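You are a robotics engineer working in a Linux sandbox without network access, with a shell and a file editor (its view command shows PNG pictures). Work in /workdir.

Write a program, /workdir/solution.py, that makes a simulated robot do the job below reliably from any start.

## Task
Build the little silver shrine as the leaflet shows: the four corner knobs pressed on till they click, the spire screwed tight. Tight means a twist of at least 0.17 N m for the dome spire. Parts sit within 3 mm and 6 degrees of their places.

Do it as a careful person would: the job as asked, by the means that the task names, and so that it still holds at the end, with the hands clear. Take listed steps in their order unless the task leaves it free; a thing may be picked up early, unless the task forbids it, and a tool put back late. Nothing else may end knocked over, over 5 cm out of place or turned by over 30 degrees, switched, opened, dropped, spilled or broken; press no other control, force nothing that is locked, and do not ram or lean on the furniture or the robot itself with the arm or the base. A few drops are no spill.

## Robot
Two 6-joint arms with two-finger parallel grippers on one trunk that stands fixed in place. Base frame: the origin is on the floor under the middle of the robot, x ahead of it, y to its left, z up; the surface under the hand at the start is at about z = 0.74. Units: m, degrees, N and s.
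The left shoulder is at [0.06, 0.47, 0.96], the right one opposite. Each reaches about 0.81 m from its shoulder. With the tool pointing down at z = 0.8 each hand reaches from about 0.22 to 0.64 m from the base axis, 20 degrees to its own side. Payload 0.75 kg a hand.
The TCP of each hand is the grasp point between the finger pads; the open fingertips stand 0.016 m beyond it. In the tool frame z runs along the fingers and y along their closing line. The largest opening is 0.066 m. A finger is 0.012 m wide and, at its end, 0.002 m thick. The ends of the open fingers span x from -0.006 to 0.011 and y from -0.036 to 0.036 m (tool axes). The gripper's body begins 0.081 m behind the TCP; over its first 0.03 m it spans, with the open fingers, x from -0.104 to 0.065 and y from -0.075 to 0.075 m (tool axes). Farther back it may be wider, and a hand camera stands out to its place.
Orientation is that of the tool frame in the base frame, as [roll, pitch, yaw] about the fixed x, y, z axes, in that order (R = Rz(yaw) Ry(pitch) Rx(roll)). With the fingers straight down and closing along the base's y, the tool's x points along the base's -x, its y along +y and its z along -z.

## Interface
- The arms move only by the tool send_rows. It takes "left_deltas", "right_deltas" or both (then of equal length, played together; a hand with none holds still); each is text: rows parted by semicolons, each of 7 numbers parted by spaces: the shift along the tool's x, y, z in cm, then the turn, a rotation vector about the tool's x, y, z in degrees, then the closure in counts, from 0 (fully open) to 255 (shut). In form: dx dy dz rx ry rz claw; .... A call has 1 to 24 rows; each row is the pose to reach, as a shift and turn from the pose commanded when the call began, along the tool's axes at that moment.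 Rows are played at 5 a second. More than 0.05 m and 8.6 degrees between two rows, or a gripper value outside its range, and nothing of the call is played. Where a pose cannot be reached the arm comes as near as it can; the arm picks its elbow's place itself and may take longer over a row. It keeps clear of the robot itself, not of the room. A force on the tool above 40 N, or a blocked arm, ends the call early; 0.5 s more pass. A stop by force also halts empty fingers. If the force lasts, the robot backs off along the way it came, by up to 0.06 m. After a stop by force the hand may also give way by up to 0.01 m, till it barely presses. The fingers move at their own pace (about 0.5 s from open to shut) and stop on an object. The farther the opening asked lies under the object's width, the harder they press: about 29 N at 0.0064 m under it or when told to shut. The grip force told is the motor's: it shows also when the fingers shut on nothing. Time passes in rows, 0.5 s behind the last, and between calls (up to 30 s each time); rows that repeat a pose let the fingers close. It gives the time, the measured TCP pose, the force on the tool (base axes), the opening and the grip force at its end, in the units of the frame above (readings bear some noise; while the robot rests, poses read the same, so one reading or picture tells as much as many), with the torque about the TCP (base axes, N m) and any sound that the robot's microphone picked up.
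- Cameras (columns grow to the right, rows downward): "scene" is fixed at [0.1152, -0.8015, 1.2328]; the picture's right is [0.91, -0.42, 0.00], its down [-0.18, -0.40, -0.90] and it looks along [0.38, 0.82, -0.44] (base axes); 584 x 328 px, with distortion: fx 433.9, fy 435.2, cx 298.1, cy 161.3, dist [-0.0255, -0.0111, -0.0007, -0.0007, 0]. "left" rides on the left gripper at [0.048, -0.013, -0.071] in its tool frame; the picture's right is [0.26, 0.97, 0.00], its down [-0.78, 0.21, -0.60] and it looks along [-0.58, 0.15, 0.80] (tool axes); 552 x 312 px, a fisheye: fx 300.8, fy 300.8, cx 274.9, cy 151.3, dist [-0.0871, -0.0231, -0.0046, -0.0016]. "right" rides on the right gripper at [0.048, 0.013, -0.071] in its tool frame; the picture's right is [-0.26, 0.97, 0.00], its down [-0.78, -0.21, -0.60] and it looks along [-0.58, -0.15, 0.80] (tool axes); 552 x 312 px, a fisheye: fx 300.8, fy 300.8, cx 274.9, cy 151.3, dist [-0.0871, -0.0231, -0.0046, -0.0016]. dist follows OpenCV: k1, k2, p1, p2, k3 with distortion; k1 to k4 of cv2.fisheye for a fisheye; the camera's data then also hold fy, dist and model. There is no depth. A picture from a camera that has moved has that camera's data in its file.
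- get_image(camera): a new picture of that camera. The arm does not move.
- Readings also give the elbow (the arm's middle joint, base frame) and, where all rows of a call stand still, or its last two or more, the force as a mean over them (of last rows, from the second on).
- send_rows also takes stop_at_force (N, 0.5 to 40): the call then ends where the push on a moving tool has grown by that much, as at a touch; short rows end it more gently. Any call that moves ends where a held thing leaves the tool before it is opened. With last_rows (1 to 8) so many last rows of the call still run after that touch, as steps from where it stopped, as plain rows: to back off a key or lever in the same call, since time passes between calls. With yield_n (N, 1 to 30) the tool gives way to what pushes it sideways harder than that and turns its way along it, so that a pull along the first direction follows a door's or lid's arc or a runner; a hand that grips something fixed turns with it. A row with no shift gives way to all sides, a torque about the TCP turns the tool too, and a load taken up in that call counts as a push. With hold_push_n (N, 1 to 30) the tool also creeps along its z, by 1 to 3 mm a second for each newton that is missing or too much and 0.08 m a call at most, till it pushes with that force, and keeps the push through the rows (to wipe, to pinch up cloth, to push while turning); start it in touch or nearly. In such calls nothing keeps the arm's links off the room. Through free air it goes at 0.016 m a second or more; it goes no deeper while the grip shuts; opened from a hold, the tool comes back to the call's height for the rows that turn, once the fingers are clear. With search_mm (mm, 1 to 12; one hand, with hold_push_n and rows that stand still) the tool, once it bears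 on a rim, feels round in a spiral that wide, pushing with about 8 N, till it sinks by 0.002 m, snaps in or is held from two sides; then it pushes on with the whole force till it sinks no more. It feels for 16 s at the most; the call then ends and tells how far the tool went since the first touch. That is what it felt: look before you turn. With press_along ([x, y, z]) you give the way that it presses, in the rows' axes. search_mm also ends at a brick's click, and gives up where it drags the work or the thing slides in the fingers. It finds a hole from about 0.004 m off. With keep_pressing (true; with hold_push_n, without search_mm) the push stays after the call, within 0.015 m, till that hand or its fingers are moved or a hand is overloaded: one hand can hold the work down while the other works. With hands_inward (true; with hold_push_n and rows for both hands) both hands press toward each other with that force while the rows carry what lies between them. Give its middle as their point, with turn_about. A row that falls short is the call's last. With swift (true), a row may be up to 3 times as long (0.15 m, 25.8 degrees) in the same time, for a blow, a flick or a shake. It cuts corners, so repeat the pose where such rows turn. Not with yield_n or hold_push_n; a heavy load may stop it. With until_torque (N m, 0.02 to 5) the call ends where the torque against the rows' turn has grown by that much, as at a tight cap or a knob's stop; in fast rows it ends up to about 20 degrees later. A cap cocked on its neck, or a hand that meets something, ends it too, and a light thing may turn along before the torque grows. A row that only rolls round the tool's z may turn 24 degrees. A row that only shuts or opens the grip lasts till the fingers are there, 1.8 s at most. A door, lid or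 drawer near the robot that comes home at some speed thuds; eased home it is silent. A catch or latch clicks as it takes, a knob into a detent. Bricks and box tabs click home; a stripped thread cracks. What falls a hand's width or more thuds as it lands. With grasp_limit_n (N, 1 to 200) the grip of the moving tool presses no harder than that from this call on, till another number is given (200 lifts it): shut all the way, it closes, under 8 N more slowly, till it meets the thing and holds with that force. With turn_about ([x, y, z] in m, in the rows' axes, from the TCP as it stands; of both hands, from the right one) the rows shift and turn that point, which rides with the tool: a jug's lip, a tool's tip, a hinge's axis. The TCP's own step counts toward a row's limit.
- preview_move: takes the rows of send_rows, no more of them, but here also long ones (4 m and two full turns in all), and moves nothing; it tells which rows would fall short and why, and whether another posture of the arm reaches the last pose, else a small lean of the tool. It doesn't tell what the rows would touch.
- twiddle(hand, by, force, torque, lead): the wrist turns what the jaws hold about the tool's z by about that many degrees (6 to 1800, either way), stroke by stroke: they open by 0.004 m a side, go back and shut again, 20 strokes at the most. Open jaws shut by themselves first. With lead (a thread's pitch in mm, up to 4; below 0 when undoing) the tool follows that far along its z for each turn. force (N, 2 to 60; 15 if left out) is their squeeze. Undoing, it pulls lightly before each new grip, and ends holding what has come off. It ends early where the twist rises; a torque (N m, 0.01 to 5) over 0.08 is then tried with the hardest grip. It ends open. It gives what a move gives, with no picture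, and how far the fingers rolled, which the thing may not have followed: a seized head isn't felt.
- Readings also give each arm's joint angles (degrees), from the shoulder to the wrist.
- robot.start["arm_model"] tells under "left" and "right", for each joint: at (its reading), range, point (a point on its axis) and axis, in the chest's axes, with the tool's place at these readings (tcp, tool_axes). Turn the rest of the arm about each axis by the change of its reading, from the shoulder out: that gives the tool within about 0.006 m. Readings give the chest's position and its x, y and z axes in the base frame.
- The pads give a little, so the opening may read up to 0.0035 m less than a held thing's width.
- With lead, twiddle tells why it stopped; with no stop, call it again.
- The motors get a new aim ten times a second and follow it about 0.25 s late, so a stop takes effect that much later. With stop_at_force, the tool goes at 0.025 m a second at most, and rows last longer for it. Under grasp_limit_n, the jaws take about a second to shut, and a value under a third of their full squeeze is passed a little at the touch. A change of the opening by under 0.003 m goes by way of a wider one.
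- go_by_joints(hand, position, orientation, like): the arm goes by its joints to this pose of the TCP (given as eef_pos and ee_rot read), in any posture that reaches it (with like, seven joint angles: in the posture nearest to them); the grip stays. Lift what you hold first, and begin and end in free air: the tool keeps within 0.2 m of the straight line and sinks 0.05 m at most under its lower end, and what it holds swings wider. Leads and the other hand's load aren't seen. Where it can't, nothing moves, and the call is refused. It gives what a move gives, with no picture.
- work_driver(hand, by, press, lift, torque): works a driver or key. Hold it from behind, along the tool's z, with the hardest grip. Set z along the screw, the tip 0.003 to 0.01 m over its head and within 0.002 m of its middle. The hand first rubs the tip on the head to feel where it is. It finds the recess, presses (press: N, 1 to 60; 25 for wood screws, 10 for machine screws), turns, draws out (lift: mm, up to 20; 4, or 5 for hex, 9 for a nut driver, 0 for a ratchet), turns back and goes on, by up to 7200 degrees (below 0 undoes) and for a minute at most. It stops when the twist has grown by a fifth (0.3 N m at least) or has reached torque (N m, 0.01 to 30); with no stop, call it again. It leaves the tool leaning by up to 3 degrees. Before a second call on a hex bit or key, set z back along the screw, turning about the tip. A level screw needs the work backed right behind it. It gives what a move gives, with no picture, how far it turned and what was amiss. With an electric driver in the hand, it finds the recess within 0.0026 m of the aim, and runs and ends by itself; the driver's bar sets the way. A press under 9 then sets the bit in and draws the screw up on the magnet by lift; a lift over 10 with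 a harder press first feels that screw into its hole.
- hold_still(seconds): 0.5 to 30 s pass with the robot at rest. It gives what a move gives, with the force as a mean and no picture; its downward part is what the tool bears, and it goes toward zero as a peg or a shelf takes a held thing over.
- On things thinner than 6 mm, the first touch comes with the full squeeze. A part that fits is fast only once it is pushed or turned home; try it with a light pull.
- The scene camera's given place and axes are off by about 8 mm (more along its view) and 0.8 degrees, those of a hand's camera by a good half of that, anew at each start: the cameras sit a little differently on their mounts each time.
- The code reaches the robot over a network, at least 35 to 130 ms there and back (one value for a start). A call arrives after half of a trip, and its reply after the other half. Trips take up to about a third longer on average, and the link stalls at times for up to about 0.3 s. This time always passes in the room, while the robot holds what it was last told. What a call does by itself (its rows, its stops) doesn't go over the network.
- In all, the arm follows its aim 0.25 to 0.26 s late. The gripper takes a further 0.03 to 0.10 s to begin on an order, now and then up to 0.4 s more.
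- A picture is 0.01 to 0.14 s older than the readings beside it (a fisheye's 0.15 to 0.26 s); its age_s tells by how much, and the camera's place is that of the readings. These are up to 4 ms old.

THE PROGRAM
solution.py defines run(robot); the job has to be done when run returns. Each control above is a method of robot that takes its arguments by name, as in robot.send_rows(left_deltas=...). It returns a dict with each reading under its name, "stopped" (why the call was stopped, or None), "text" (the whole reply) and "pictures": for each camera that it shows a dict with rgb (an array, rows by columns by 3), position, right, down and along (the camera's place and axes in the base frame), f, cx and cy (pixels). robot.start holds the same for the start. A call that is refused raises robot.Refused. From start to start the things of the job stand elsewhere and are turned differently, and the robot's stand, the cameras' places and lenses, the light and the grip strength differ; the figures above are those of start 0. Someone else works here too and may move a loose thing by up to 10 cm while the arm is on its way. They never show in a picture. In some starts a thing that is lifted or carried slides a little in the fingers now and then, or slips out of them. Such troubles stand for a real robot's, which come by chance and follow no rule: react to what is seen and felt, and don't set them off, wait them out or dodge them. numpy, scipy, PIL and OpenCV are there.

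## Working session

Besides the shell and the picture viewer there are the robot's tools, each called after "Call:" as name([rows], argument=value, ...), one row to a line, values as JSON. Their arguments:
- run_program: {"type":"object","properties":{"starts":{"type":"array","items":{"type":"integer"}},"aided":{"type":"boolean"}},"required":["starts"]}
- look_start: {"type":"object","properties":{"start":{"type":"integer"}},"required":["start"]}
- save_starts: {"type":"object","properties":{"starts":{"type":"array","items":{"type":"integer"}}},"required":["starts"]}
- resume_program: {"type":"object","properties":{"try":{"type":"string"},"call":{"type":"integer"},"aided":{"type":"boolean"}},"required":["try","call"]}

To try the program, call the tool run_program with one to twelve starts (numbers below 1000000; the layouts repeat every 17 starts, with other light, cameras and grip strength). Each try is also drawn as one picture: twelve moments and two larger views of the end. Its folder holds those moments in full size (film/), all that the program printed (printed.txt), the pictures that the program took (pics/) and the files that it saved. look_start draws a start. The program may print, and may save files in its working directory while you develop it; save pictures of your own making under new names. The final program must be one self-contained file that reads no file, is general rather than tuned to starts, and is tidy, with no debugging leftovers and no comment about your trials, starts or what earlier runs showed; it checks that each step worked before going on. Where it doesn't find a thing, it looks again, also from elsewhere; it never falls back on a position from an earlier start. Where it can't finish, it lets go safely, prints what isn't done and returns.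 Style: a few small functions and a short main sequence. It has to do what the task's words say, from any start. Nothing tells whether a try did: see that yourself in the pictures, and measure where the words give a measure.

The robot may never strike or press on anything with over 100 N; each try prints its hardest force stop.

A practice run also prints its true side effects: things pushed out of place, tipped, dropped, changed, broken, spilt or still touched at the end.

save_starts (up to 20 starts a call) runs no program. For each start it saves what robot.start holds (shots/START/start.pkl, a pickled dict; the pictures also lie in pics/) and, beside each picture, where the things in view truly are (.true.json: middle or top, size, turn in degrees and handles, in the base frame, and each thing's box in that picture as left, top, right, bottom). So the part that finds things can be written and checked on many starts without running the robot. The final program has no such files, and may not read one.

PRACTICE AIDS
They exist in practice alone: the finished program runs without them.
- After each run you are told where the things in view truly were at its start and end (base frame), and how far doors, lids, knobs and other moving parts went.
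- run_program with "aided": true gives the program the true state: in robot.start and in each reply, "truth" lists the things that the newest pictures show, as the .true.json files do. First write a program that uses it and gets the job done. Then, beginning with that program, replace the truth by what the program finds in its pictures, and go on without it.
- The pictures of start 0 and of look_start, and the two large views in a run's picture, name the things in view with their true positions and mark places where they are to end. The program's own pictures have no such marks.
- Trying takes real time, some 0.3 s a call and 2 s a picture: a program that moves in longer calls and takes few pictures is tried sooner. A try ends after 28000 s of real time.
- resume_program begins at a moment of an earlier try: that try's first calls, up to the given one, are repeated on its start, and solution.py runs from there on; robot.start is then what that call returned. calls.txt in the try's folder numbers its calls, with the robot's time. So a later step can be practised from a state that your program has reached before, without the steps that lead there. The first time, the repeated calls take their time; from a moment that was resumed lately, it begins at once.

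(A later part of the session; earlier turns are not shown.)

```bash
cd /workdir && cat src/h_planning.py src/e_parts.py
```

```text
# ---------------------------------------------------------------- planning

SPINS = [turn(k * 15 * DEG * Z) for k in range(24)]
LEANS = [0] + [sign * lean * DEG for lean in (8, 16, 24, 31, 37, 43, 48, 54, 62, 76, 90) for sign in (1, -1)]
SKEWS = [0] + [sign * skew * DEG for skew in (3, 6, 10, 14, 18, 22, 26) for sign in (1, -1)]
PAD_X = 2.5 * MM
HOVER = 0.045
END_ON = 0.8
STROKE = 88 * DEG
TIGHT, WRIST_FRICTION = 0.17, 0.04
RELAY_COST = 12
FARTHEST_PLINTH = 0.525

Move = namedtuple("Move", "cost arm part grasp goal")
Goal = namedtuple("Goal", "pose cost base", defaults=(0, None))
NO_MOVE = Move(np.inf, None, None, None, None)


class Grasp:
    """A way to hold a part: the tool's pose in the part's frame, and the point between the pads in the tool's.

    For more reach the fingers may come at a plate askew (entry); it lies flat between them once it is lifted.
    """

    def __init__(self, kind, tool, pads, skew=0.0, cost=0.0):
        self.kind, self.tool, self.pads, self.skew, self.cost = kind, tool, pads, skew, cost
        self.point = apply(tool, pads)
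        self.entry = tool @ shift(pads) @ turn(skew * X) @ shift(-pads)
        self.wide, self.ajar = (min(kind.width + extra, FULL_OPENING) for extra in (16 * MM, 8 * MM))

    def spun(self, spin):
        return Grasp(self.kind, spin @ self.tool, self.pads, self.skew)

    def fits(self, opening):
        """Whether shut fingers at this opening have the part between them."""
        return max(1.2 * MM, self.kind.width - 5 * MM) < opening < self.kind.width + 2 * MM + 0.025 * abs(self.skew)


def grasps(kind, most_lean):
    """The grasps of a kind, the plainest first, apart from their spin about the part's axis."""
    for skew in SKEWS if kind.flat else [0]:
        for lean in (lean for lean in LEANS if abs(lean) <= min(most_lean, 54 * DEG if kind.flat else np.pi)):
            point = (kind.grip_height * Z + 12 * MM * np.sin(lean) * kind.flat * X
                     - 4 * MM * np.sin(lean) ** 2 * bool(kind.lying) * Z)
            for depth in (13.5,) if kind is KNOB and abs(lean) <= kind.lean else (10, 13.5):
                pads = np.array([PAD_X, 0, depth * MM])
                yield Grasp(kind, shift(point) @ turn((np.pi + lean) * Y) @ shift(-pads), pads, skew,
                            (lean / (16 * DEG)) ** 2 + 2 * abs(skew) / DEG + 2 * (depth > 10))


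def pose_cost(bench, arm, tool, opening, points, rise, level=0.0, strain=1):
    """How awkward it is to come down to this pose from so high, with that strain on a stretched arm; may be infinite."""
    if tool[2, 2] > -0.55:
        return np.inf
    room = min(arm.room(tool), arm.room(raised(tool, rise)), arm.room(backed(tool, 0.025)))
    if room < 0:
        return np.inf
    gaps, height = bench.gaps(tool, opening, points, level)
    if min(gaps.min() - 2 * MM, height - 0.5 * MM) < -bench.leeway:
        return np.inf
    crowding = 3 * np.log1p((np.clip(1 - gaps / (12 * MM), 0, 1) ** 2).sum())
    q = arm.joints_for(tool)
    failed = 12 * sum(length(step_to(tool, grip) / np.repeat([0.02, 12 * DEG], 3)) < 1 for grip in bench.failed_grips)
    return (crowding + failed + max(0, 3 - height / MM) + max(0, 2 - room / (5 * DEG)) ** 2 + (q[5] / 3) ** 2
            + strain * (max(0, 60 * DEG - q[2]) / (8 * DEG)) ** 2 + (np.arccos(min(1, -tool[2, 2])) / (25 * DEG)) ** 2)


def put_costs(bench, arm, grasp, goal, points):
    """The cost of setting the part down at the goal, for each spin of the grasp; a base should be in view."""
    kind, costs = grasp.kind, np.full(24, np.inf)
    level = apply(goal.pose, kind.shape.cloud)[:, 2].min()
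    toward = (goal.base.at - goal.pose[:3, 3]) * [1, 1, 0] / 0.06 if goal.base else 0 * Z
    for spin in range(0, 24, 12 if kind.flat else 1):
        tool = goal.pose @ SPINS[spin] @ grasp.tool
        rise = kind.depth + 0.014 if goal.base else 0.025
        costs[spin] = pose_cost(bench, arm, tool, grasp.ajar, points, rise, level) + 2 * (length(toward) + toward @ tool[:3, 0])
    return costs


def plan_move(bench, arm, part, goals, points, most_lean=np.pi):
    """The cheapest way for the arm to take the part to one of the goals; a lying part must not be seen end on."""
    best = NO_MOVE
    for grasp in grasps(part.kind, most_lean):
        if grasp.cost + min(goal.cost for goal in goals) >= best.cost:
            continue
        pick = np.full(24, np.inf)
        for spin in range(0, 24, 12 if part.kind.flat else 1):
            tool = part.pose @ SPINS[spin] @ grasp.entry
            if not (part.lying and abs(part.pose[:3, 2] @ tool[:3, :3] @ arm.sight) > END_ON):
                pick[spin] = grasp.cost + pose_cost(bench, arm, tool, grasp.wide, points, 0.025,
                                                    strain=8 if part.kind is ROOF else 1)
        for goal in goals:
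            if goal.cost + pick.min() < best.cost:
                put = put_costs(bench, arm, grasp, goal, points)
                total = goal.cost + pick + (put.min() if part.kind.round else np.minimum(put, np.roll(put, 12)))
                if total.min() < best.cost:
                    best = Move(total.min(), arm, part, grasp.spun(SPINS[total.argmin()]), goal)
    return best


def surroundings(bench, part):
    """The obstacles that there will be when this part's turn comes."""
    earlier = LEAFLET[:LEAFLET.index(part.kind)]
    shrine = [Part(kind, bench.plinth.pose @ place) for kind in earlier for place in kind.places]
    return bench.obstacles(shrine + [other for other in bench.parts if other is not part and other.kind not in earlier])


def plan_fitting(bench, part, points):
    """The cheapest way to take the part straight to a place on the shrine."""
    places = bench.open_places(part.kind)[:1 if part.kind.round else None]
    goals = [Goal(bench.plinth.pose @ place, 0, bench.top) for place in places]
    return plan_move(bench, bench.builder, part, goals, points, part.kind.lean)


def effort(bench, part, points):
    """A measure of what it would take to get the part from where it is onto the shrine."""
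    far = 2000 * max(0, bench.builder.distance(part.at) - 0.45)
    if not part.lying:
        return min(plan_fitting(bench, part, points).cost, 100 + far)
    upright = Goal(bench.dropped(part.kind, shift(part.at)))
    return 1000 + min(5 * plan_move(bench, bench.builder, part, [upright], points).cost, 400 + far)


def free_spots(bench, part, orientations):
    """Some poses on the board with room for the part, which suit the building arm alone or both arms."""
    kind, points = part.kind, bench.others(part)
    tree = cKDTree(points[points[:, 2] > TRAY_TOP + MM, :2])
    margin = min(kind.high[0], 0.03) + 0.015
    xs, ys = (np.arange(low + margin, high - margin, 0.01) for low, high in bench.board.T)
    spots = np.array([[x, y, TRAY_TOP] for x in xs for y in ys])
    free = np.array([tree.query(spots[:, None, :2] + apply(turned, kind.shape.cloud[::3])[:, :2])[0].min(1)
                     for turned in orientations])
    free[:, tree.query(spots[:, :2])[0] < kind.high[1]] = 0
    near_shrine = np.maximum(0, 0.15 + kind.high[0] - length((spots - bench.plinth.at)[:, :2]))
    costs = (np.where(free > 6 * MM, np.maximum(0, 0.05 - free) / 0.015, np.inf) + near_shrine / 0.02
             + np.maximum(0, 0.31 - spots[:, 0]) / 0.02 + (np.maximum(0, bench.builder.distance(spots) - 0.53) / 0.03) ** 2)
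    helper = bench.other_arm(bench.builder)
    for reach in (np.inf, 0.66, 0.57):
        left = costs + (np.maximum(0, helper.distance(spots) - reach) / 0.015) ** 2
        for _ in range(3):
            turned, spot = np.unravel_index(left.argmin(), left.shape)
            if left.min() < np.inf:
                yield bench.dropped(kind, shift(spots[spot]) @ orientations[turned])
            left[turned, length(spots - spots[spot]) < 0.04] = np.inf


def resting_places(bench, part):
    """Where a part might be set down for a new grip: in an empty holder, or on the board."""
    kind = part.kind
    if kind.holder:
        return [Goal(holder.pose, 0, holder) for holder in bench.holders if holder.kind is kind.holder
                and all(length(other.at - holder.at) > 0.012 for other in bench.loose(kind))]
    poses = list(free_spots(bench, part, SPINS[:1] if kind.round else SPINS[:12:2]))
    if part.lying:
        poses += [bench.dropped(kind, pose @ spin @ turn(kind.lying * Y)) for pose in poses[::4] for spin in SPINS[::3]]
    return [Goal(pose) for pose in poses]


def plan_relay(bench, part):
    """A move that leaves the part handier than it is now, if one is worth while."""
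    later, now = surroundings(bench, part), bench.others(part)
    limit = effort(bench, part, later) - RELAY_COST
    if limit < 3:
        return None
    goals = [goal._replace(cost=effort(bench, Part(part.kind, goal.pose), later)) for goal in resting_places(bench, part)]
    goals = sorted((goal for goal in goals if goal.cost < limit), key=lambda goal: goal.cost)
    best = min((plan_move(bench, arm, part, goals, now) for arm in bench.arms if goals),
               key=lambda move: move.cost, default=NO_MOVE)
    return best if best.cost < limit else None


def clearing_move(bench, kind):
    """Before the shrine grows higher, a move that takes off a part which it would hem in."""
    if kind not in (PILLAR, ROOF) or bench.built(kind):
        return None
    near = [part for part in bench.loose()
            if part.kind is not kind and length((part.at - bench.plinth.at)[:2]) < 0.14 + part.kind.high[0]]
    return next(filter(None, (plan_relay(bench, part) for part in near)), None)


def fitting_move(bench, kind):
    """A move that fits a part of this kind, or that makes one handier."""
    fittings = [plan_fitting(bench, part, bench.others(part)) for part in bench.loose(kind)]
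    fittings = sorted((move for move in fittings if move.cost < np.inf), key=lambda move: move.cost)
    if fittings:
        fitting = fittings[-1 if kind.flat else 0]
        return plan_relay(bench, fitting.part) or fitting
    return next(filter(None, (plan_relay(bench, part) for part in bench.loose(kind))), None)


def next_move(bench, kind):
    """What to do next toward fitting a part of this kind; if need be, the hand may pass closer to other things."""
    for leeway in (0, 1.5 * MM, 3 * MM):
        bench.leeway = leeway
        move = clearing_move(bench, kind) or fitting_move(bench, kind)
        if move:
            return move
    raise Trouble(f"no {kind.name} was found within reach")


def plan_drag(bench, pin):
    """A move by its centre pin that draws the plinth toward the building arm, clear of everything else."""
    arm, plinth = bench.builder, bench.plinth
    points = bench.others(plinth)
    tree, cloud, goals = cKDTree(points[:, :2]), plinth.cloud()[:, :2], []
    for angle in arm.bearing(plinth.at) + np.arange(-60, 61, 15) * DEG:
        for distance in np.arange(0.01, 0.11, 0.01):
            step = -distance * np.array([np.cos(angle), np.sin(angle), 0])
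            free = tree.query(cloud + step[:2])[0].min()
            if free < min(6 * MM, tree.query(cloud)[0].min()):
                break
            far = max(0, arm.distance(plinth.at + step) - FARTHEST_PLINTH + 0.04)
            goals.append(Goal(shift(step) @ pin.pose, far / (4 * MM) + distance / 0.02 + max(0, 0.04 - free) / (4 * MM)))
    goals = sorted(goals, key=lambda goal: goal.cost)[:4]
    return plan_move(bench, arm, pin, goals, bench.others(None), CENTRE_PIN.lean) if goals else NO_MOVE


def plan_way(bench, arm, goal):
    """Joint angles that lead to a pose, over everything on the bench."""
    points, load = bench.others(arm.load), arm.load

    def clearance(tool):
        gaps, height = bench.gaps(tool, arm.opening, points)
        if load:
            local = apply(inverse(tool @ arm.hold), points)
            gaps = np.r_[gaps, np.maximum(load.kind.low - local, local - load.kind.high).max(1).min()]
        return min(gaps.min(), height)

    def leg(end, height, share):
        rise = max(0, height - end[2, 3])
        return [arm.within_reach(righted(raised(end, rise * part), 1 - part * (1 - share)))
                for part in np.linspace(0, 1, int(rise / 0.04) + 2)[1:]]

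    ends = arm.tool, goal
    margins = [min(0.7 * clearance(end), clearance(end) - 3 * MM) for end in ends]
    hang = max(0.02, apply(arm.hold, load.kind.shape.cloud)[:, 2].max()) if load else 0.02
    lowest = 0.835 + hang if length(goal[:2, 3] - arm.tool[:2, 3]) > 0.04 else 0
    for allowance, share in ((0, 1), (0, 0.5), (0, 0), (5 * MM, 1), (5 * MM, 0)):
        for height in (lowest, *np.arange(max(lowest, 0.85) + 0.03, 1.13, 0.03)):
            stops = leg(ends[0], height, share) + leg(goal, height, share)[::-1]
            way = arm.through(stops + [goal])
            tools = (arm.true_pose(q) for a, b in zip([arm.q] + way, way) for q in ((a + b) / 2, b))
            if min(map(arm.room, stops)) > -2 * DEG and all(
                    clearance(tool) + allowance > min(0.02, *(margin + 0.2 * length(tool[:2, 3] - end[:2, 3])
                                                              for margin, end in zip(margins, ends))) for tool in tools):
                return way
    raise Trouble(f"the {arm.side} arm has no clear way")


# ------------------------------------------------------------------- parts
# Each part's frame stands on the middle of its foot. The plinth's steps are at its -y side.

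class Kind:
    """A kind of part (mm and degrees).

    places: where it goes on the plinth (x, y, z, yaw), and depth: how far it goes in or over there.
    waist: the height of its bulk. grip: the pads' height on it and its width there.
    lean: how far the hand may lean while fitting it. lying: the tilt at which it lies when tipped over.
    """

    def __init__(self, name, shape, places=(), depth=0, waist=0, grip=(0, 0), lean=31, lying=0, round=True, holder=None):
        self.name, self.shape, self.round, self.holder = name, shape, round, holder
        self.places = [shift(np.array(place[:3]) * MM) @ turn(place[3] * DEG * Z) for place in places]
        self.depth, self.waist, self.grip_height, self.width = np.array([depth, waist, *grip]) * MM
        self.lean, self.lying = lean * DEG, lying * DEG
        self.low, self.high = shape.points.min(0), shape.points.max(0)
        self.flat = self.high[1] < 3 * MM
        self.showing = shape.solids[1:] if holder else shape.solids


def slot_holder(half):
    marks = [rectangle(half + 0.8, 2.45, 13), rectangle(half + 7, 8.5, 13)]
    return Kind("slot holder", Shape("wood", [block(half + 7, 8.5, 0, 13)], marks), round=False)


CORNERS = [(x, y) for y in (37, -37) for x in (-47, 47)]
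RING_HOLDER = Kind("ring holder", Shape("wood", [lathe((13, 0), (13, 13))], [ring(6, 13), ring(13, 13)]))

PLINTH = Kind("plinth", Shape(
    "silver",
    [block(70, 60, 0, 7), block(60, 50, 7, 21), block(66, 56, 21, 24.5), block(21.9, 14, 0, 9.3, y=-64),
     block(21.9, 8.4, 9.3, 17.5, y=-58.4), lathe((2.85, 24.5), (2.85, 33.8), y=-4), block(23.3, 5, 24.5, 38, y=40)]
    + [block(5.1, 16.3, 24.5, 38, x=x) for x in (-50, 50)]
    + [lathe((10.3, 24.5), (10.3, 38), x=x, y=y) for x, y in CORNERS],
    [rectangle(20.8, 2.45, 38, y=40)] + [rectangle(2.45, 13.8, 38, x=x) for x in (-50, 50)]
    + [ring(6, 38, x, y) for x, y in CORNERS], spacing=2.5, creases=True),
    [(0, 0, 0, 0)], waist=15, round=False)

CENTRE_PIN = Kind("centre pin", Shape("silver", [lathe((2.85, 0), (2.85, 9.3))]), [(0, -4, 24.5, 0)], grip=(8.5, 7.5))

SEAT = Kind("lotus seat", Shape(
    "gold", [lathe((20.6, 0), (20.6, 3.5), (17.5, 6)), lathe((17.5, 6), (21.2, 15), (21.2, 17.9), (17.4, 19.2))],
    [ring(17.4, 19.2)], spacing=2),
    [(0, -4, 24.5, 0)], depth=9.3, waist=10, grip=(12, 41.5), lean=43)

PANEL = Kind("arched panel", Shape(
    "gold", [plate(1.8, (20, 0), (20, 13)), plate(1.8, (29, 13), (29, 53.7), (22.3, 71.7), (0, 87))], spacing=2),
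    [(0, 40, 25, 0)], depth=13, waist=35, grip=(52, 3.6), lean=54, round=False, holder=slot_holder(20))

RAILING = Kind("side railing", Shape(
    "gold", [plate(1.7, (13, 0), (13, 13)), plate(1.7, (22, 13), (22, 36), (0, 45.3))]),
    [(x, 0, 25, 90) for x in (-50, 50)], depth=13, waist=25, grip=(27, 3.4), lean=54, round=False, holder=slot_holder(13))

PILLAR = Kind("pillar", Shape(
    "silver", [lathe((5.1, 0), (5.1, 13)), lathe((9.7, 13), (9.7, 15.1), (7.4, 17.1)), lathe((7.4, 15), (7.4, 90.4)),
               lathe((7.4, 90.4), (9.9, 94.5), (9.9, 99)), lathe((3, 99), (3, 111.2), (1.2, 114.1))], [ring(9.9, 99)]),
    [(x, y, 25, 0) for x, y in CORNERS], depth=13, waist=60, grip=(76, 15.5), holder=RING_HOLDER)

ROOF = Kind("roof", Shape(
    "silver", [block(66.4, 56.3, 0, 4.6), lathe((25.3, 4.6), (25.3, 20)), lathe((2.9, 20), (2.9, 69))],
    [ring(4.1, 4.6, x, y) for x, y in CORNERS] + [ring(25.3, 20)], spacing=2.5),
    [(0, 0, 124, 0)], depth=15, waist=4, grip=(14.5, 51), round=False)

BEADS = np.array([[x, y, 5] for x in np.linspace(-63.8, 63.8, 31) for y in np.linspace(-53.8, 53.8, 26)
                  if abs(x) > 63 or abs(y) > 53]) * MM

KNOB = Kind("corner knob", Shape(
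    "gold", [lathe((8.1, 0), (8.1, 11.2), (4.7, 15.1)), lathe((4.7, 15.1), (6.2, 18.5), (1.1, 27))], spacing=1),
    [(x, y, 129, 0) for x, y in CORNERS], depth=10, waist=9, grip=(11, 16), lean=24, lying=86)

DOME = Kind("dome", Shape(
    "silver", [lathe((24.5, 0), (28.7, 6.3), (28.4, 17.7), (21.6, 27), (11.8, 35)), lathe((11.8, 35), (11.3, 38.1))],
    [ring(11.3, 38.1), ring(3.6, 38.1)], spacing=2),
    [(0, 0, 144, 0)], depth=49, waist=14, grip=(11, 57))

SPIRE = Kind("spire", Shape(
    "gold", [lathe((12.8, 0), (12.8, 12.9), (6.6, 14.9)), lathe((6.6, 14.9), (10.9, 24.5), (1, 50.1))]),
    [(0, 0, 186, 0)], depth=7, waist=14, grip=(10, 25), lying=98)

LEAFLET = [SEAT, PANEL, RAILING, PILLAR, ROOF, KNOB, DOME, SPIRE]
LARGEST_FIRST = [PLINTH, ROOF, PILLAR, DOME, PANEL, SEAT, RAILING, SPIRE, KNOB]


class Part:
    """One part where it is believed to be. Once it is built in, place is its pose on the plinth."""

    def __init__(self, kind, pose, place=None):
        self.kind, self.pose, self.place = kind, pose, place

    @property
    def at(self):
        return self.pose[:3, 3]

    @property
    def middle(self):
        return apply(self.pose, self.kind.waist * Z)

    @property
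    def lying(self):
        return self.pose[2, 2] < 0.5

    def cloud(self):
        return apply(self.pose, self.kind.shape.cloud)

    def gap(self, point):
        return self.kind.shape.gap(apply(inverse(self.pose), point[None]))[0]
```

```bash
cd /workdir && cat src/j_survey.py src/i_recognition.py hook.py
```

```text
# ------------------------------------------------------------------ survey

STATIONS = {"right": [(0.3, -0.4), (0.45, -0.4), (0.42, -0.15)], "left": [(0.45, 0.15), (0.3, 0)]}
STATION_SHIFTS = [(0, 0), (-0.04, 0.07), (0.04, -0.07), (-0.05, -0.08)]


def park(bench, arm):
    if arm in bench.unparked:
        arm.follow(plan_way(bench, arm, shift([0.27, -0.42 * arm.sign, 1.06]) @ pointing_down(0)))
        bench.unparked.remove(arm)


def travel(bench, arm, goal):
    """Takes an arm to a pose, or as near as it reaches; the other arm first goes out of its way."""
    park(bench, bench.other_arm(arm))
    bench.unparked = [arm]
    arm.follow(plan_way(bench, arm, arm.within_reach(goal)))
    with suppress(arm.robot.Refused):
        arm.take_aim()


def survey(bench, arm):
    """Pictures all round from the arm's stations, which are shifted from one survey to the next."""
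    height = max([1.0] + [part.cloud()[:, 2].max() + 0.07 for part in bench.built()])
    pictures = []
    arm.preset(FULL_OPENING)
    for count, station in enumerate(STATIONS[arm.side]):
        place = np.r_[np.add(station, STATION_SHIFTS[bench.surveys % len(STATION_SHIFTS)]), height]
        for yaw in (-100, -35, 35, 100)[::(-1) ** count]:
            travel(bench, arm, shift(place) @ pointing_down(arm.bearing(place) + yaw * DEG))
            pictures.append(arm.look())
    return pictures


def circle(bench, arm, point):
    """Pictures of a point from several sides, with the wrist in several postures."""
    bearing, points = arm.bearing(point), np.vstack([point, bench.others(None)])
    for yaw, lean, toward in ((-70, 20, 0), (0, 25, 0), (50, 10, 40), (130, 20, -30)):
        for distance, more in ((0.2, 0), (0.24, 10), (0.28, 15), (0.32, 25), (0.38, 35), (0.44, 45)):
            turned = pointing_down(bearing + yaw * DEG * arm.sign, min(lean + more, 55) * DEG, bearing + toward * DEG)
            pose = arm.viewing(point, turned, distance)
            if arm.room(pose) > 0 and pose[2, 3] > 0.92 and bench.gaps(pose, FULL_OPENING, points)[0].min() > 0.01:
                travel(bench, arm, pose)
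                yield arm.look()
                break


def sight_plinth(pictures, guesses):
    """The guess, or its half turn, at which the pictures show the plinth best; and the clear sightings there."""
    best = (0.4, None, [])
    for guess in (guess @ spin for guess in guesses for spin in SPINS[::12]):
        fits = [Fit(picture, PLINTH.shape, guess, slack(20, 20, 20, 4, 4, 4), reach=36, spreads=(6, 4, 3, 2, 1.3, 1.1))
                for picture in pictures]
        whole = [(picture, fit) for picture, fit in zip(pictures, fits) if fit.seen > 0.6]
        score = sum(fit.score for _, fit in whole) / (len(whole) + 0.2)
        if score > best[0]:
            best = score, guess, [(picture, fit) for picture, fit in whole if fit.score > 0.42]
    _, guess, sightings = best
    if not sightings:
        raise Trouble("the plinth was not found")
    return nudge(guess, np.median([step_to(guess, fit.pose) for _, fit in sightings], 0) * [1, 1, 0, 0, 0, 1]), sightings


def find_plinth(bench, pictures):
    views = [Overhead(picture) for picture in pictures]
    find_furniture(views, bench)
    found = [best_rest(views, bench, PLINTH, place, 0.035, apart=True) for place in blobs(views, PLINTH, 12)
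             if bench.on_board(place)]
    guesses = [pose for score, pose in sorted(found, key=lambda entry: -entry[0])[:2] if score > 0]
    return sight_plinth(pictures, guesses + [plinth.pose for plinth in bench.built(PLINTH)])[0]


def calibrate(bench):
    """Finds the cameras' mounts, the plinth and the joints' offsets; gives the pictures that this took."""
    pictures, plinth = [], None
    for arm in bench.arms:
        own = survey(bench, arm)
        find_mount(arm, own)
        plinth = find_plinth(bench, own) if plinth is None else plinth
        pictures += [*own, *circle(bench, arm, plinth[:3, 3] + 0.02 * Z)]
    plinth, sightings = sight_plinth(pictures, [plinth])
    bench.parts = [Part(PLINTH, find_offsets(bench.arms, sightings, plinth), PLINTH.places[0])]
    return pictures


def take_stock(bench):
    """Looks over the bench and finds every part that is not built in; for a missing one it looks from elsewhere too."""
    pictures = []
    for _ in range(2):
        bench.surveys += 1
        if not bench.parts:
            pictures += calibrate(bench)
        else:
            pictures += [picture for arm in bench.arms for picture in survey(bench, arm)]
            if not bench.built(ROOF):
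                bench.update(bench.plinth, find_plinth(bench, pictures))
        views = [Overhead(picture) for picture in pictures]
        find_furniture(views, bench)
        for view in views:
            for part in bench.built():
                view.explain(part)
        wanted = [kind for kind in LEAFLET for _ in bench.open_places(kind)]
        bench.parts = bench.built() + recognise(views, bench, wanted)
        bench.holders += [Part(part.kind.holder, part.pose) for part in bench.loose() if part.kind.holder
                          and all(length(part.at - holder.at) > 0.015 for holder in bench.holders)]
        if len(bench.loose()) == len(wanted):
            return


# ------------------------------------------------------------- recognition
# Pictures are laid flat on the board's plane. There a part shows as the shadow that it would cast from the camera.

CELL = 1.5 * MM
MAP_CORNER = np.array([0.16, -0.66, TRAY_TOP])
MAP = MAP_CORNER + CELL * np.stack(np.meshgrid(np.arange(420), np.arange(680), 0), -1)[:, :, 0]


class Overhead:
    """A picture laid flat: how much each cell counts, and what it is made of."""

    def __init__(self, picture):
        camera = picture.pose
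        sight = apply(inverse(camera), MAP)
        pixels = picture.project(sight)
        self.picture, self.eye = picture, camera[:3, 3]
        self.weight = sample(picture.free, pixels) * (sight[..., 2] > 0.35 * length(sight))
        self.weight *= np.minimum(1, 0.33 / length(sight)).astype(np.float32) ** 3
        self.made_of = {name: sample(picture.made_of[name], pixels).astype(np.uint8) for name in ("gold", "silver", "felt")}

    def cells(self, points):
        scale = (self.eye[2] - TRAY_TOP) / np.maximum(self.eye[2] - points[..., 2:], 0.05)
        return (self.eye + (points - self.eye) * scale - MAP_CORNER)[..., :2] / CELL

    def weight_at(self, point):
        return cut(self.weight, self.cells(point).astype(int) - 10, (21, 21)).mean()

    def raised(self, layer, height):
        """A layer as it lies on a plane at that height."""
        origin, across = self.cells(MAP[[0, 0], [0, 1]] + (height - TRAY_TOP) * Z)
        scale = across[0] - origin[0]
        return cv2.warpAffine(layer, np.c_[scale * np.eye(2), origin], layer.shape[::-1], flags=cv2.WARP_INVERSE_MAP | 1)

    def shadow(self, solids, pose, margin=4):
        """The cells that the solids cover, as a small picture, and where its corner lies."""
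        outlines = [self.cells(apply(pose, points)) for points in solids]
        low, high = np.vstack(outlines).min(0).astype(int) - margin, np.vstack(outlines).max(0).astype(int) + margin
        covered = np.zeros((high - low + 2)[::-1], np.uint8)
        for outline in outlines:
            cv2.fillConvexPoly(covered, cv2.convexHull((16 * (outline - low)).astype(np.int32)), 1, shift=4)
        return covered, low

    def support(self, kind, pose, reach):
        """For each sideways step of a part, how well its shadow is filled and left bare around; and what that counts."""
        covered, low = self.shadow(kind.showing, pose)
        border = cv2.dilate(covered, np.ones((7, 7), np.uint8)) - covered
        pattern = (covered / covered.sum() - border / border.sum()).astype(np.float32)
        material, weight = (cut(layer, low - reach, np.add(pattern.shape, 2 * reach))
                            for layer in (self.made_of[kind.shape.colour], self.weight))
        return (cv2.matchTemplate((material / np.float32(127.5) - 1) * weight, pattern, cv2.TM_CCORR),
                (abs(pattern) * weight[reach:-reach, reach:-reach]).sum())

    def explain(self, part):
        """Takes a known part's shadow out of the evidence."""
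        covered, low = self.shadow(part.kind.shape.solids, part.pose)
        self.weight *= 1 - cut(cv2.dilate(covered, np.ones((3, 3), np.uint8)), -low, self.weight.shape)


def cut(image, corner, shape):
    """A piece of an image, with zeros where it reaches beyond."""
    return cv2.warpAffine(image, np.c_[np.eye(2), -corner], (int(shape[1]), int(shape[0])), flags=cv2.INTER_NEAREST)


def mosaic(views, material, height):
    """The share of the views that show the material, for each cell of a plane at that height."""
    weight = sum(view.raised(view.weight, height) for view in views)
    return sum(view.raised(view.made_of[material] * view.weight, height) for view in views) / 255 / (weight + 0.15)


def blobs(views, kind, count):
    """The places with most of the kind's material in a patch of its size."""
    radius = kind.high[0] / CELL
    share = mosaic(views, kind.shape.colour, TRAY_TOP + kind.waist)
    patches = cv2.GaussianBlur(share, (0, 0), radius * 0.6) - cv2.GaussianBlur(share, (0, 0), radius * 1.2)
    peaks = (patches >= cv2.dilate(patches, np.ones((int(radius) * 2 + 1,) * 2))) & (patches > 0.03)
    return MAP[peaks][np.argsort(-patches[peaks])[:count]]


def rests(bench, kind, place):
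    """The ways in which a part may rest with its middle over a place: upright, lying or tipped off the board."""
    yaws = [0] if kind.round else np.arange(0, 360 if kind is PLINTH else 180, 7.5) * DEG
    tilts = [np.eye(4)]
    if kind.lying:
        tilts += [turn(yaw * Z) @ turn(kind.lying * Y) for yaw in np.arange(0, 360, 20) * DEG]
    elif kind in (SEAT, DOME, ROOF):
        beyond = np.r_[place[:2] - bench.board[1], bench.board[0] - place[:2]]
        tilts += [turn(tilt * DEG * (Y, -X, -Y, X)[beyond.argmax()]) for tilt in ((7,) if kind is ROOF else (15, 25, 35))
                  if -6 * MM < beyond.max() < 1.2 * kind.high[0]]
    for tilt in tilts:
        for yaw in yaws:
            yield bench.dropped(kind, shift(place) @ tilt @ turn(yaw * Z) @ shift(-kind.waist * Z))


def best_rest(views, bench, kind, place, reach, apart=False):
    """The best (score, pose) for a part near a place; with apart, each view may be off by itself."""
    views = [view for view in views if view.weight_at(place) > 0.1]
    reach, best = int(reach / CELL), (0, None)
    for pose in rests(bench, kind, place) if views else ():
        scores, counts = zip(*(view.support(kind, pose, reach) for view in views))
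        total = sum(scores)
        score = (sum(each.max() for each in scores) if apart else total.max()) / (sum(counts) + 0.3)
        if score > best[0]:
            row, column = np.unravel_index(total.argmax(), total.shape)
            best = score, shift(CELL * np.array([column - reach, row - reach, 0])) @ pose
    return best


def edges_shown(views, kind, pose):
    """The share of a part's edges that the nearest pictures show."""
    near = sorted(views, key=lambda view: -view.weight_at(apply(pose, kind.waist * Z)))[:6]
    fits = [Fit(view.picture, kind.shape, pose, slack(3, 3, 1, 2, 2, 4), 8) for view in near]
    return sum(fit.score * fit.seen for fit in fits) / (sum(fit.seen for fit in fits) + 0.3)


def recognise(views, bench, kinds):
    """Finds a part for each of the kinds, where the views show one."""
    found = []
    for kind in (kind for kind in LARGEST_FIRST if kind in kinds):
        rough = [best_rest(views, bench, kind, place, 0.01 + 0.3 * kind.high[0]) for place in blobs(views, kind, 14)]
        fine = [best_rest(views, bench, kind, apply(pose, kind.waist * Z), 0.005) for score, pose in rough if score > 0.27]
        rated = [(score * edges_shown(views, kind, pose), Part(kind, pose)) for score, pose in fine if score > 0.27]
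        for score, part in sorted(rated, key=lambda entry: -entry[0]):
            wanted = sum(other.kind is kind for other in found) < kinds.count(kind)
            if wanted and score > 0.16 and all(other.gap(part.middle) > 5 * MM for other in found):
                found.append(part)
                for view in views:
                    view.explain(part)
    return found


def largest_patch(mask):
    _, labels, stats, _ = cv2.connectedComponentsWithStats(cv2.morphologyEx(mask.astype(np.uint8), cv2.MORPH_OPEN, np.ones((5, 5))))
    if len(stats) < 2:
        raise Trouble("the board and the leaflet were not found")
    return labels == 1 + stats[1:, cv2.CC_STAT_AREA].argmax()


def find_furniture(views, bench):
    """Finds the board by its felt, unless some of that is hidden, and the foot of the easel by the leaflet behind it."""
    felt = MAP[largest_patch(mosaic(views, "felt", TRAY_TOP) > 0.7)][:, :2]
    board = np.percentile(felt, [0.3, 99.7], axis=0) + np.array([[-1], [1]]) * BOARD_RIM
    now, before = (abs(high - low - BOARD_SIZE).sum() for low, high in (board, bench.board))
    if now > before + 0.02:
        return
    bench.board = board
    leaflet = largest_patch((mosaic(views, "silver", TRAY_TOP) > 0.6) & (MAP[..., 0] > bench.board[1, 0] + 0.005))
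    rows = np.flatnonzero(leaflet.any(1))
    x, y, _ = MAP[rows, leaflet[rows].argmax(1)].T
    middle = slice(len(rows) // 4, -len(rows) // 4)
    bench.easel = np.polyfit(y[middle], x[middle], 1)
    bench.easel_ends = y[x < np.polyval(bench.easel, y) + 0.015][[0, -1]] + [-0.005, 0.005]

# ---- development only
import pickle, time, sys, traceback, functools
np.set_printoptions(precision=2, suppress=True, linewidth=220)
LOG = []; DEV = open('dev.txt', 'w'); U6 = np.repeat([MM, DEG], 3); STATE = dict(truth=[], t=0, n=0, quiet=0)
KINDS = {k.name.split()[-1]: k for k in LARGEST_FIRST}
SHAPES = {id(k.shape): k.name for k in LARGEST_FIRST + [RING_HOLDER, PANEL.holder, RAILING.holder]}
def say(*a): print('[%d]' % STATE['n'], *a, file=DEV, flush=True)
def vec(T): return np.r_[T[:3,3]/MM, turn_of(T)/DEG]
def extra(r): return [l for l in r['text'].split('\n') if l and not l.startswith(('left_','right_','chest','time_s','left j','right j','truth','stops so far','stopped in'))]
def tag(name, **kw): LOG.append(dict(call='tag', name=name, n=STATE['n'], **kw))
def slim(r, n):
    r = dict(r); r['pictures'] = {k: dict(v) for k, v in r.get('pictures', {}).items()}
    for k, v in r['pictures'].items(): cv2.imwrite('p%04d_%s.png' % (n, k), np.asarray(v.pop('rgb'), np.uint8)[..., ::-1])
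    return r
class Tap:
    def __init__(s, robot): s.robot = robot; s.start = robot.start; s.Refused = robot.Refused; LOG.append(dict(call='start', n=0, reply=slim(robot.start, 0)))
    def __getattr__(s, name):
        def call(**kw):
            STATE['n'] += 1; n = STATE['n']
            r = getattr(s.robot, name)(**kw); LOG.append(dict(call=name, n=n, args=kw, reply=slim(r, n)))
            if 'truth' in r and name == 'get_image': STATE['truth'] = r['truth']
            if 'time_s' in r: STATE['t'] = r['time_s']; STATE['reply'] = r
            e = extra(r)
            if name != 'get_image' and (e or r.get('stopped')): say('      #', name, r.get('stopped'), e)
            return r
        return call
def force(arm): return np.array(STATE['reply'][arm.side + '_contact_force'])
def twist(arm): return np.array(STATE['reply'][arm.side + '_wrist_torque'])
def true_of(kind, near):
    T = [t for t in STATE['truth'] if KINDS.get(t['name'].split()[-1]) is kind]
    if T: t = min(T, key=lambda t: length(np.array(t['centre']) - near)); return 'TRUE %s y%s t%s' % (t['centre'], t['yaw'], t['tilt'])
    return ''
def wrap(name, before=None, after=None, owner=None):
    f = getattr(owner, name) if owner else globals()[name]
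    @functools.wraps(f)
    def g(*a, **k):
        c = before(*a, **k) if before else None; t = time.process_time()
        try: r = f(*a, **k)
        except Exception as e:
            if not getattr(e, 'said', 0): say('!! in', name, repr(e)); e.said = 1; isinstance(e, Trouble) or say(traceback.format_exc())
            raise
        STATE['dt'] = time.process_time() - t
        if after: after(r, c, *a, **k)
        return r
    setattr(owner, name, g) if owner else globals().__setitem__(name, g)
def _looked(p, c, self):
    LOG[-1].update(side=self.side, q=self.q, opening=self.opening, offsets=self.offsets, base=self.base_error, mount=self.mount); p.n = STATE['n']
wrap('look', after=_looked, owner=Arm)
_Fit = Fit
class Fit(_Fit):
    def __init__(s, picture, shape, guess, *a, **k):
        _Fit.__init__(s, picture, shape, guess, *a, **k); who = sys._getframe(1).f_code.co_name
        if who not in ('<listcomp>', 'sight_plinth', 'edges_shown'):
            tag('fit', who=who, kind=SHAPES.get(id(shape)), guess=guess, pose=s.pose, pic=getattr(picture, 'n', 0), score=s.score, seen=s.seen)
            say('    %s %s %.2f %.2f' % (who, SHAPES.get(id(shape)), s.score, s.seen), step_to(guess, s.pose)/U6)
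def snapshot(bench):
    key = lambda k: [PANEL.holder, RAILING.holder, RING_HOLDER].index(k)
    return dict(n=STATE['n'], parts=[(p.kind.name, p.pose, p.place) for p in bench.parts], holders=[(key(h.kind), h.pose) for h in bench.holders], board=bench.board, easel=bench.easel, ends=bench.easel_ends, surveys=bench.surveys,
                unparked=[a.side for a in bench.unparked], arms=[(a.shoulder, a.offsets, a.base_error, a.mount, a.claw, a.aim, a.sounds) for a in bench.arms])
def checkpoint(bench, label): tag('checkpoint', label=label, state=snapshot(bench))
def _stock(r, c, bench):
    say('STOCK t=%.0f cpu %.0f' % (STATE['t'], STATE['dt']), len(bench.parts), 'board', bench.board.ravel()/MM, 'easel', bench.easel*[1, 1000], bench.easel_ends/MM)
    for a in bench.arms: say('  ', a.side, a.offsets/DEG, a.base_error/MM, step_to(nominal_mount(a.sign), a.mount)/U6)
    for p in bench.parts: say('  ', p.kind.name, apply(p.pose, (p.kind.low + p.kind.high)/2).round(3).tolist(), 'tilt %.0f yaw %.0f' % (np.arccos(p.pose[2,2].clip(-1, 1))/DEG, np.arctan2(p.pose[1,0], p.pose[0,0])/DEG), 'built' if p.place is not None else '')
class Enough(Exception): pass
def _before_stock(b):
    STATE['stocks'] = STATE.get('stocks', 0) + 1; checkpoint(b, 'stock')
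    if STATE['stocks'] > MOST_STOCKS: raise Enough()
    tag('survey')
MOST_STOCKS = 6
wrap('take_stock', before=_before_stock, after=_stock)
wrap('sight_plinth', after=lambda r, c, *a: say('  plinth', vec(r[0]), np.array([f.score for p, f in r[1]])))
def _move(bench, m):
    checkpoint(bench, m.part.kind.name); T = m.part.pose @ m.grasp.tool
    say('== %s %s %s from' % (m.part.kind.name, m.arm.side, 'down' if m.goal.base is None else 'onto ' + m.goal.base.kind.name), (m.part.at/MM).round(), 'to', (m.goal.pose[:3,3]/MM).round(), 'cost %.1f skew %.0f lean %.0f/%.0f t=%.0f cpu %.0f' % (m.cost, m.grasp.skew/DEG, np.arccos(-m.grasp.tool[2,2])/DEG, np.arccos(min(1, -T[2,2]))/DEG, STATE['t'], STATE['dt']))
wrap('next_move'); wrap('carry_out', before=_move); wrap('set_in'); wrap('pick'); wrap('see_base'); wrap('best_spin'); wrap('click_knobs')
wrap('see_loose', after=lambda r, c, b, part, p: say('  loose', apply(part.pose, (part.kind.low + part.kind.high)/2).round(3).tolist(), true_of(part.kind, part.at)))
wrap('see_held', after=lambda r, c, arm, p: say('  held at', apply(arm.hold, arm.grasp.point)/MM, 'open %.1f' % (arm.opening/MM)))
wrap('take_hold', before=lambda arm, part, g: part.pose @ g.entry, after=lambda r, c, arm, part, g: say('  shut %.1f' % (arm.opening/MM), step_to(c, arm.tool)/U6, force(arm)))
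def _gap(name):
    def f(r, c, arm, *a, **k):
        if 'seat' in STATE and arm.load: say('    ' + name, (arm.load.at - STATE['seat'][:3,3])/MM, turn_of(arm.load.pose @ inverse(STATE['seat']))/DEG, force(arm))
    return f
for _n in ('line_up', 'dip', 'slide', 'feel_down', 'lean'): wrap(_n, after=_gap(_n), owner=Arm)
def _sink(arm, seat, f): STATE['seat'] = seat; _gap('start')(0, 0, arm)
wrap('sink', before=_sink, after=lambda r, c, arm, seat, f: say('  sink', r))
wrap('release', before=lambda b, a: STATE.pop('seat', 0)); wrap('let_go', before=lambda b, a: (STATE.pop('seat', 0), say('LET GO')))
wrap('check_seated', after=lambda r, c, b, arm, part: say('  seated', apply(part.pose, (part.kind.low + part.kind.high)/2).round(3).tolist(), true_of(part.kind, part.at), true_of(PLINTH, part.at)))
wrap('screw_tight', before=lambda b: (checkpoint(b, 'screw'), say('== screw t=%.0f' % STATE['t'])))
def _measure(r, c, b):
    def yaw(k): return [t['yaw'] for t in STATE['reply'].get('truth', []) if k in t['name']][:1]
    if not MEASURE: return
    arm = b.builder; spire, grasp = STATE['screw']; say('== measure')
    for _ in range(3):
        straddle(arm, spire, grasp); m = apply(arm.tool, grasp.pads) - apply(spire.pose, grasp.point)
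        if length(m[:2]) < 1.2*MM and -3*MM < m[2] < 1.5*MM: break
    arm.set_opening(0); arm.lean(9); q0 = arm.q[5]
    for k in range(14):
        arm.play([arm.aim + 1.0 * DEG * ROLL] * 3)
        say('  step %d q5 %.1f lag %.2f tz %.2f Fz %.1f' % (k, (arm.q[5] - q0) / DEG, (arm.aim - arm.q)[5] / DEG, twist(arm)[2], force(arm)[2]), yaw('spire'), yaw('roof'))
        if twist(arm)[2] > .3: break
    arm.lean(0); arm.set_opening(FULL_OPENING); arm.slide(backed(arm.tool, 0.02), arm.within_reach(backed(arm.tool, 0.06)))
MEASURE = False
wrap('centre_on_spire', after=lambda r, c, b, arm, spire: STATE.update(screw=(spire, r)))
wrap('screw_tight', after=_measure)
wrap('straddle', after=lambda r, c, arm, part, g: say('  straddled', (apply(arm.tool, g.pads) - apply(part.pose @ g.entry, g.pads))/MM))
wrap('tighten', before=lambda arm: len(LOG), after=lambda r, c, arm: say('  tighten', r, '%.1f' % (arm.q[5]/DEG), arm.tool[:3,3]/MM, ' '.join('%.0f' % (100 * l['reply'][arm.side + '_wrist_torque'][2]) for l in LOG[c:] if 'reply' in l)))
wrap('roll', after=lambda r, c, arm, *a, **k: say('  roll', '%.1f' % (arm.q[5]/DEG), arm.tool[:3,3]/MM, force(arm), twist(arm), 'open %.1f' % (arm.opening/MM), k))
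wrap('draw_near', before=lambda b: say('== drag', vec(b.plinth.pose)), after=lambda r, c, b: say('  dragged', vec(b.plinth.pose), b.builder.distance(b.plinth.at), true_of(PLINTH, b.plinth.at)))
wrap('lift', before=lambda arm: arm.load.pose, after=lambda r, c, arm: say('  lifted', step_to(c, arm.load.pose)/U6))
wrap('heave', before=lambda arm, *a: arm.load.pose, after=lambda r, c, arm, *a: say('  heave', step_to(c, arm.load.pose)/U6, force(arm), 'open %.1f' % (arm.opening/MM)), owner=Arm)
wrap('stand', before=lambda b, a: (STATE.pop('seat', 0), say('== stand')), after=lambda r, c, b, a: say('  stood', apply(a.load.pose, (a.load.kind.low + a.load.kind.high)/2).round(3).tolist(), np.arccos(a.load.pose[2,2])/DEG, true_of(a.load.kind, a.load.at)))
wrap('press_again', before=lambda b, p: say('== regrip', p.kind.name))
_plan_way = plan_way
def plan_way(bench, arm, goal):
    try: return _plan_way(bench, arm, goal)
    except Trouble:
        say('!! no way'); tag('noway', state=snapshot(bench), side=arm.side, q=arm.q, hold=arm.hold, load=arm.load and bench.parts.index(arm.load), goal=goal, opening=arm.opening); raise
def restore(bench, st):
    bench.parts = [Part(KINDS[n.split()[-1]], np.array(p), None if pl is None else np.array(pl)) for n, p, pl in st['parts']]
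    bench.holders = [Part([PANEL.holder, RAILING.holder, RING_HOLDER][k], np.array(p)) for k, p in st['holders']]
    bench.board, bench.easel, bench.surveys = np.array(st['board']), np.array(st['easel']), st['surveys']; bench.unparked = [a for a in bench.arms if a.side in st['unparked']]
    bench.easel_ends = np.array(st.get('ends', [-.6, .3]))
    for a, (sh, off, be, mo, claw, aim, sounds) in zip(bench.arms, st['arms']):
        a.shoulder, a.offsets, a.base_error, a.mount, a.claw, a.aim, a.sounds = np.array(sh), np.array(off), np.array(be), np.array(mo), claw, None if aim is None else np.array(aim), sounds
_run = run
def run(robot):
    t = time.process_time()
    try: _run(Tap(robot))
    except Enough: print('dev stop')
    finally:
        print('cpu', round(time.process_time() - t), 'calls', STATE['n'], 't', STATE['t']); say('END t=%.0f' % STATE['t']); pickle.dump(LOG, open('log.pkl', 'wb'))
```

```bash
cd /workdir && cat lg.sh h2.py fv.py; ls runs | grep '^022'; bash lg.sh 022_start53 715 760 200
```

```text
# lg.sh run from to  : dev log lines between call numbers, without survey noise
awk -v a=$2 -v b=$3 '{n=substr($1,2)+0; if(n>=a&&n<=b)print}' runs/$1/dev.txt | grep -vE "sight_plinth plinth|find_mount|edges_shown" | sed 's/  */ /g; s/\[ /[/g; s/(the readings are from.*//' | cut -c1-${4:-170}
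from dev import *
import sys
exec(open('p1.py').read().split('for name in')[0].split('import sys')[1])
R=Run(sys.argv[1]);a,b=int(sys.argv[2]),int(sys.argv[3]);B=Bench(R)
for l in R.L:
    if l.get('name')=='checkpoint' and l['n']<=a:restore(B,l['state'])
    if l['call'] in('send_rows','go_by_joints') and a<=l['n']<=b:
        side=l['args'].get('hand') or ('right' if 'right_deltas' in l['args'] else 'left');arm=B.arms[side=='left'];q0=arm.q;arm.note(l['reply']);T=arm.tool
        g,h=B.gaps(T,arm.opening,B.obstacles(B.built()));rows=l['args'].get(side+'_deltas','').split(';')
        print(l['n'],l['call'],len(rows),'q',(arm.q/DEG).round(),'tcp',(T[:3,3]/MM).round(),'z',T[:3,2],'gap %.0f h %.0f'%(g.min()/MM,h/MM),l['reply'][side+'_contact_force'],l['reply'][side+'_wrist_torque'],l['reply'].get('heard') or '','elbow',l['reply'][side+'_elbow'])
        if l['reply']['stopped']:print(*rows,sep='\n')
# fv.py cols scale run:pic[:k,k..]  overlays fits of that picture (k = index; g = guess of first; default best)
import sys
from dev import *
ims=[];RR={}
SH={k.name:k for k in LARGEST_FIRST+[RING_HOLDER,PANEL.holder]}
for a in sys.argv[3:]:
    r,n,*ks=a.split(':');n=int(n);R=RR.setdefault(r,None) or Run(r);RR[r]=R
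    F=[l for l in R.L if l['call']=='tag' and l['name']=='fit' and l['pic']==n];p=R.pic(n)
    for k in (ks[0].split(',') if ks else ['b']):
        f=max((l for l in F if l['kind']==F[0]['kind']),key=lambda l:l['score']) if k=='b' else F[0] if k in'gn' else F[int(k)]
        T=f['guess'] if k=='g' else f['pose'];held=length(T[:3,3])<.2
        im=overlay(p,[(SH[f['kind']].shape,T)],sc=int(sys.argv[2]),pad=35,camera=p.arm.mount if held else None,text='%s %s %.2f'%(a[4:],k,f['score']))
        if k=='n':im=overlay(p,[],sc=1,full=True)
        ims.append(im)
sheet(ims,int(sys.argv[1]))
022_start51
022_start53
022_start56
022_start58
022_start60
022_start63
022_start65
022_start66
022_start69
022_start72
[721] == spire right onto roof from [334. 8. 752.] to [447. -151. 938.] cost 2.2 skew 0 lean 0/0 t=1130 cpu 1
[724] fit_from spire 0.83 1.00 [0.99 0.47 -1.2 -0. -0.23 -0.03]
[724] fit_from spire 0.83 1.00 [0.99 0.47 -1.2 -0. -0.23 -0.03]
[724] loose [0.335, 0.008, 0.776] TRUE [0.333, 0.009, 0.777] y-165.0 t0
[732] straddled [0.06 -0.61 -1.36]
[733] shut 24.1 [0.1 -0.22 -1.19 -0.64 0.22 0.3 ] [2.4 3.7 0.4]
[735] !! in lift Trouble('the spire slipped out')
[735] LET GO
```

```bash
cd /workdir && bash lg.sh 022_start56 712 750 200; echo; bash lg.sh 022_start69 670 705 200
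```

```text
[712] lean [-0.53 -0.15 0.51] [-1.06 0.74 0.31] [-1.9 -3. 5.1]
[712] sink True
[716] see_base roof 0.88 0.35 [0.68 0.18 0.28 -0.11 -0.04 0.06]
[716] see_built dome 0.38 0.87 [-0.32 0.1 -0.36 -0.24 0.18 -0.05]
[716] seated [0.392, -0.173, 0.916] TRUE [0.389, -0.173, 0.915] y157.0 t0 TRUE [0.391, -0.183, 0.771] y2.0 t0
[716] == spire right onto roof from [278. -84. 752.] to [392. -173. 938.] cost 3.3 skew 0 lean 8/8 t=1059 cpu 1
[719] fit_from spire 0.91 1.00 [2.67 -0.59 -0.64 -0.44 0.37 -0.08]
[719] fit_from spire 0.91 1.00 [2.67 -0.59 -0.64 -0.44 0.37 -0.08]
[719] loose [0.281, -0.084, 0.776] TRUE [0.278, -0.083, 0.777] y40.0 t0
[729] straddled [0.29 -1.13 -0.5 ]
[730] shut 23.6 [0.66 -0.3 -0.31 -0.71 0.34 0.6 ] [0. -0.2 0.4]
[732] !! in lift Trouble('the spire slipped out')
[732] LET GO

[681] straddled [0.04 -2.42 1.21]
[682] shut 24.0 [1.28 -2.65 1.93 -0.75 0.33 -0.45] [-0.3 -0.3 -0.2]
[684] lifted [2.19 -2.87 28.88 -1.24 -0.34 -0.73]
[685] fit_from spire 0.82 0.74 [0.62 -0.31 -0.39 -0.02 -1.56 0.05]
[685] held at [-0.21 -0.31 11.98] open 24.0
[689] fit_from spire 0.81 0.73 [-0.3 0.25 0.42 -0.09 -0.39 0.17]
[689] held at [-0.47 -0.09 12.35] open 24.0
[695] # send_rows stopped in row 1 (left hand): the force on the tool passed its limit at 40 N 
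[695] !! in release Trouble('the left arm was stopped: stopped in row 1 (left hand): the force on the tool passed its limit at 40 N 
[695] LET GO
```

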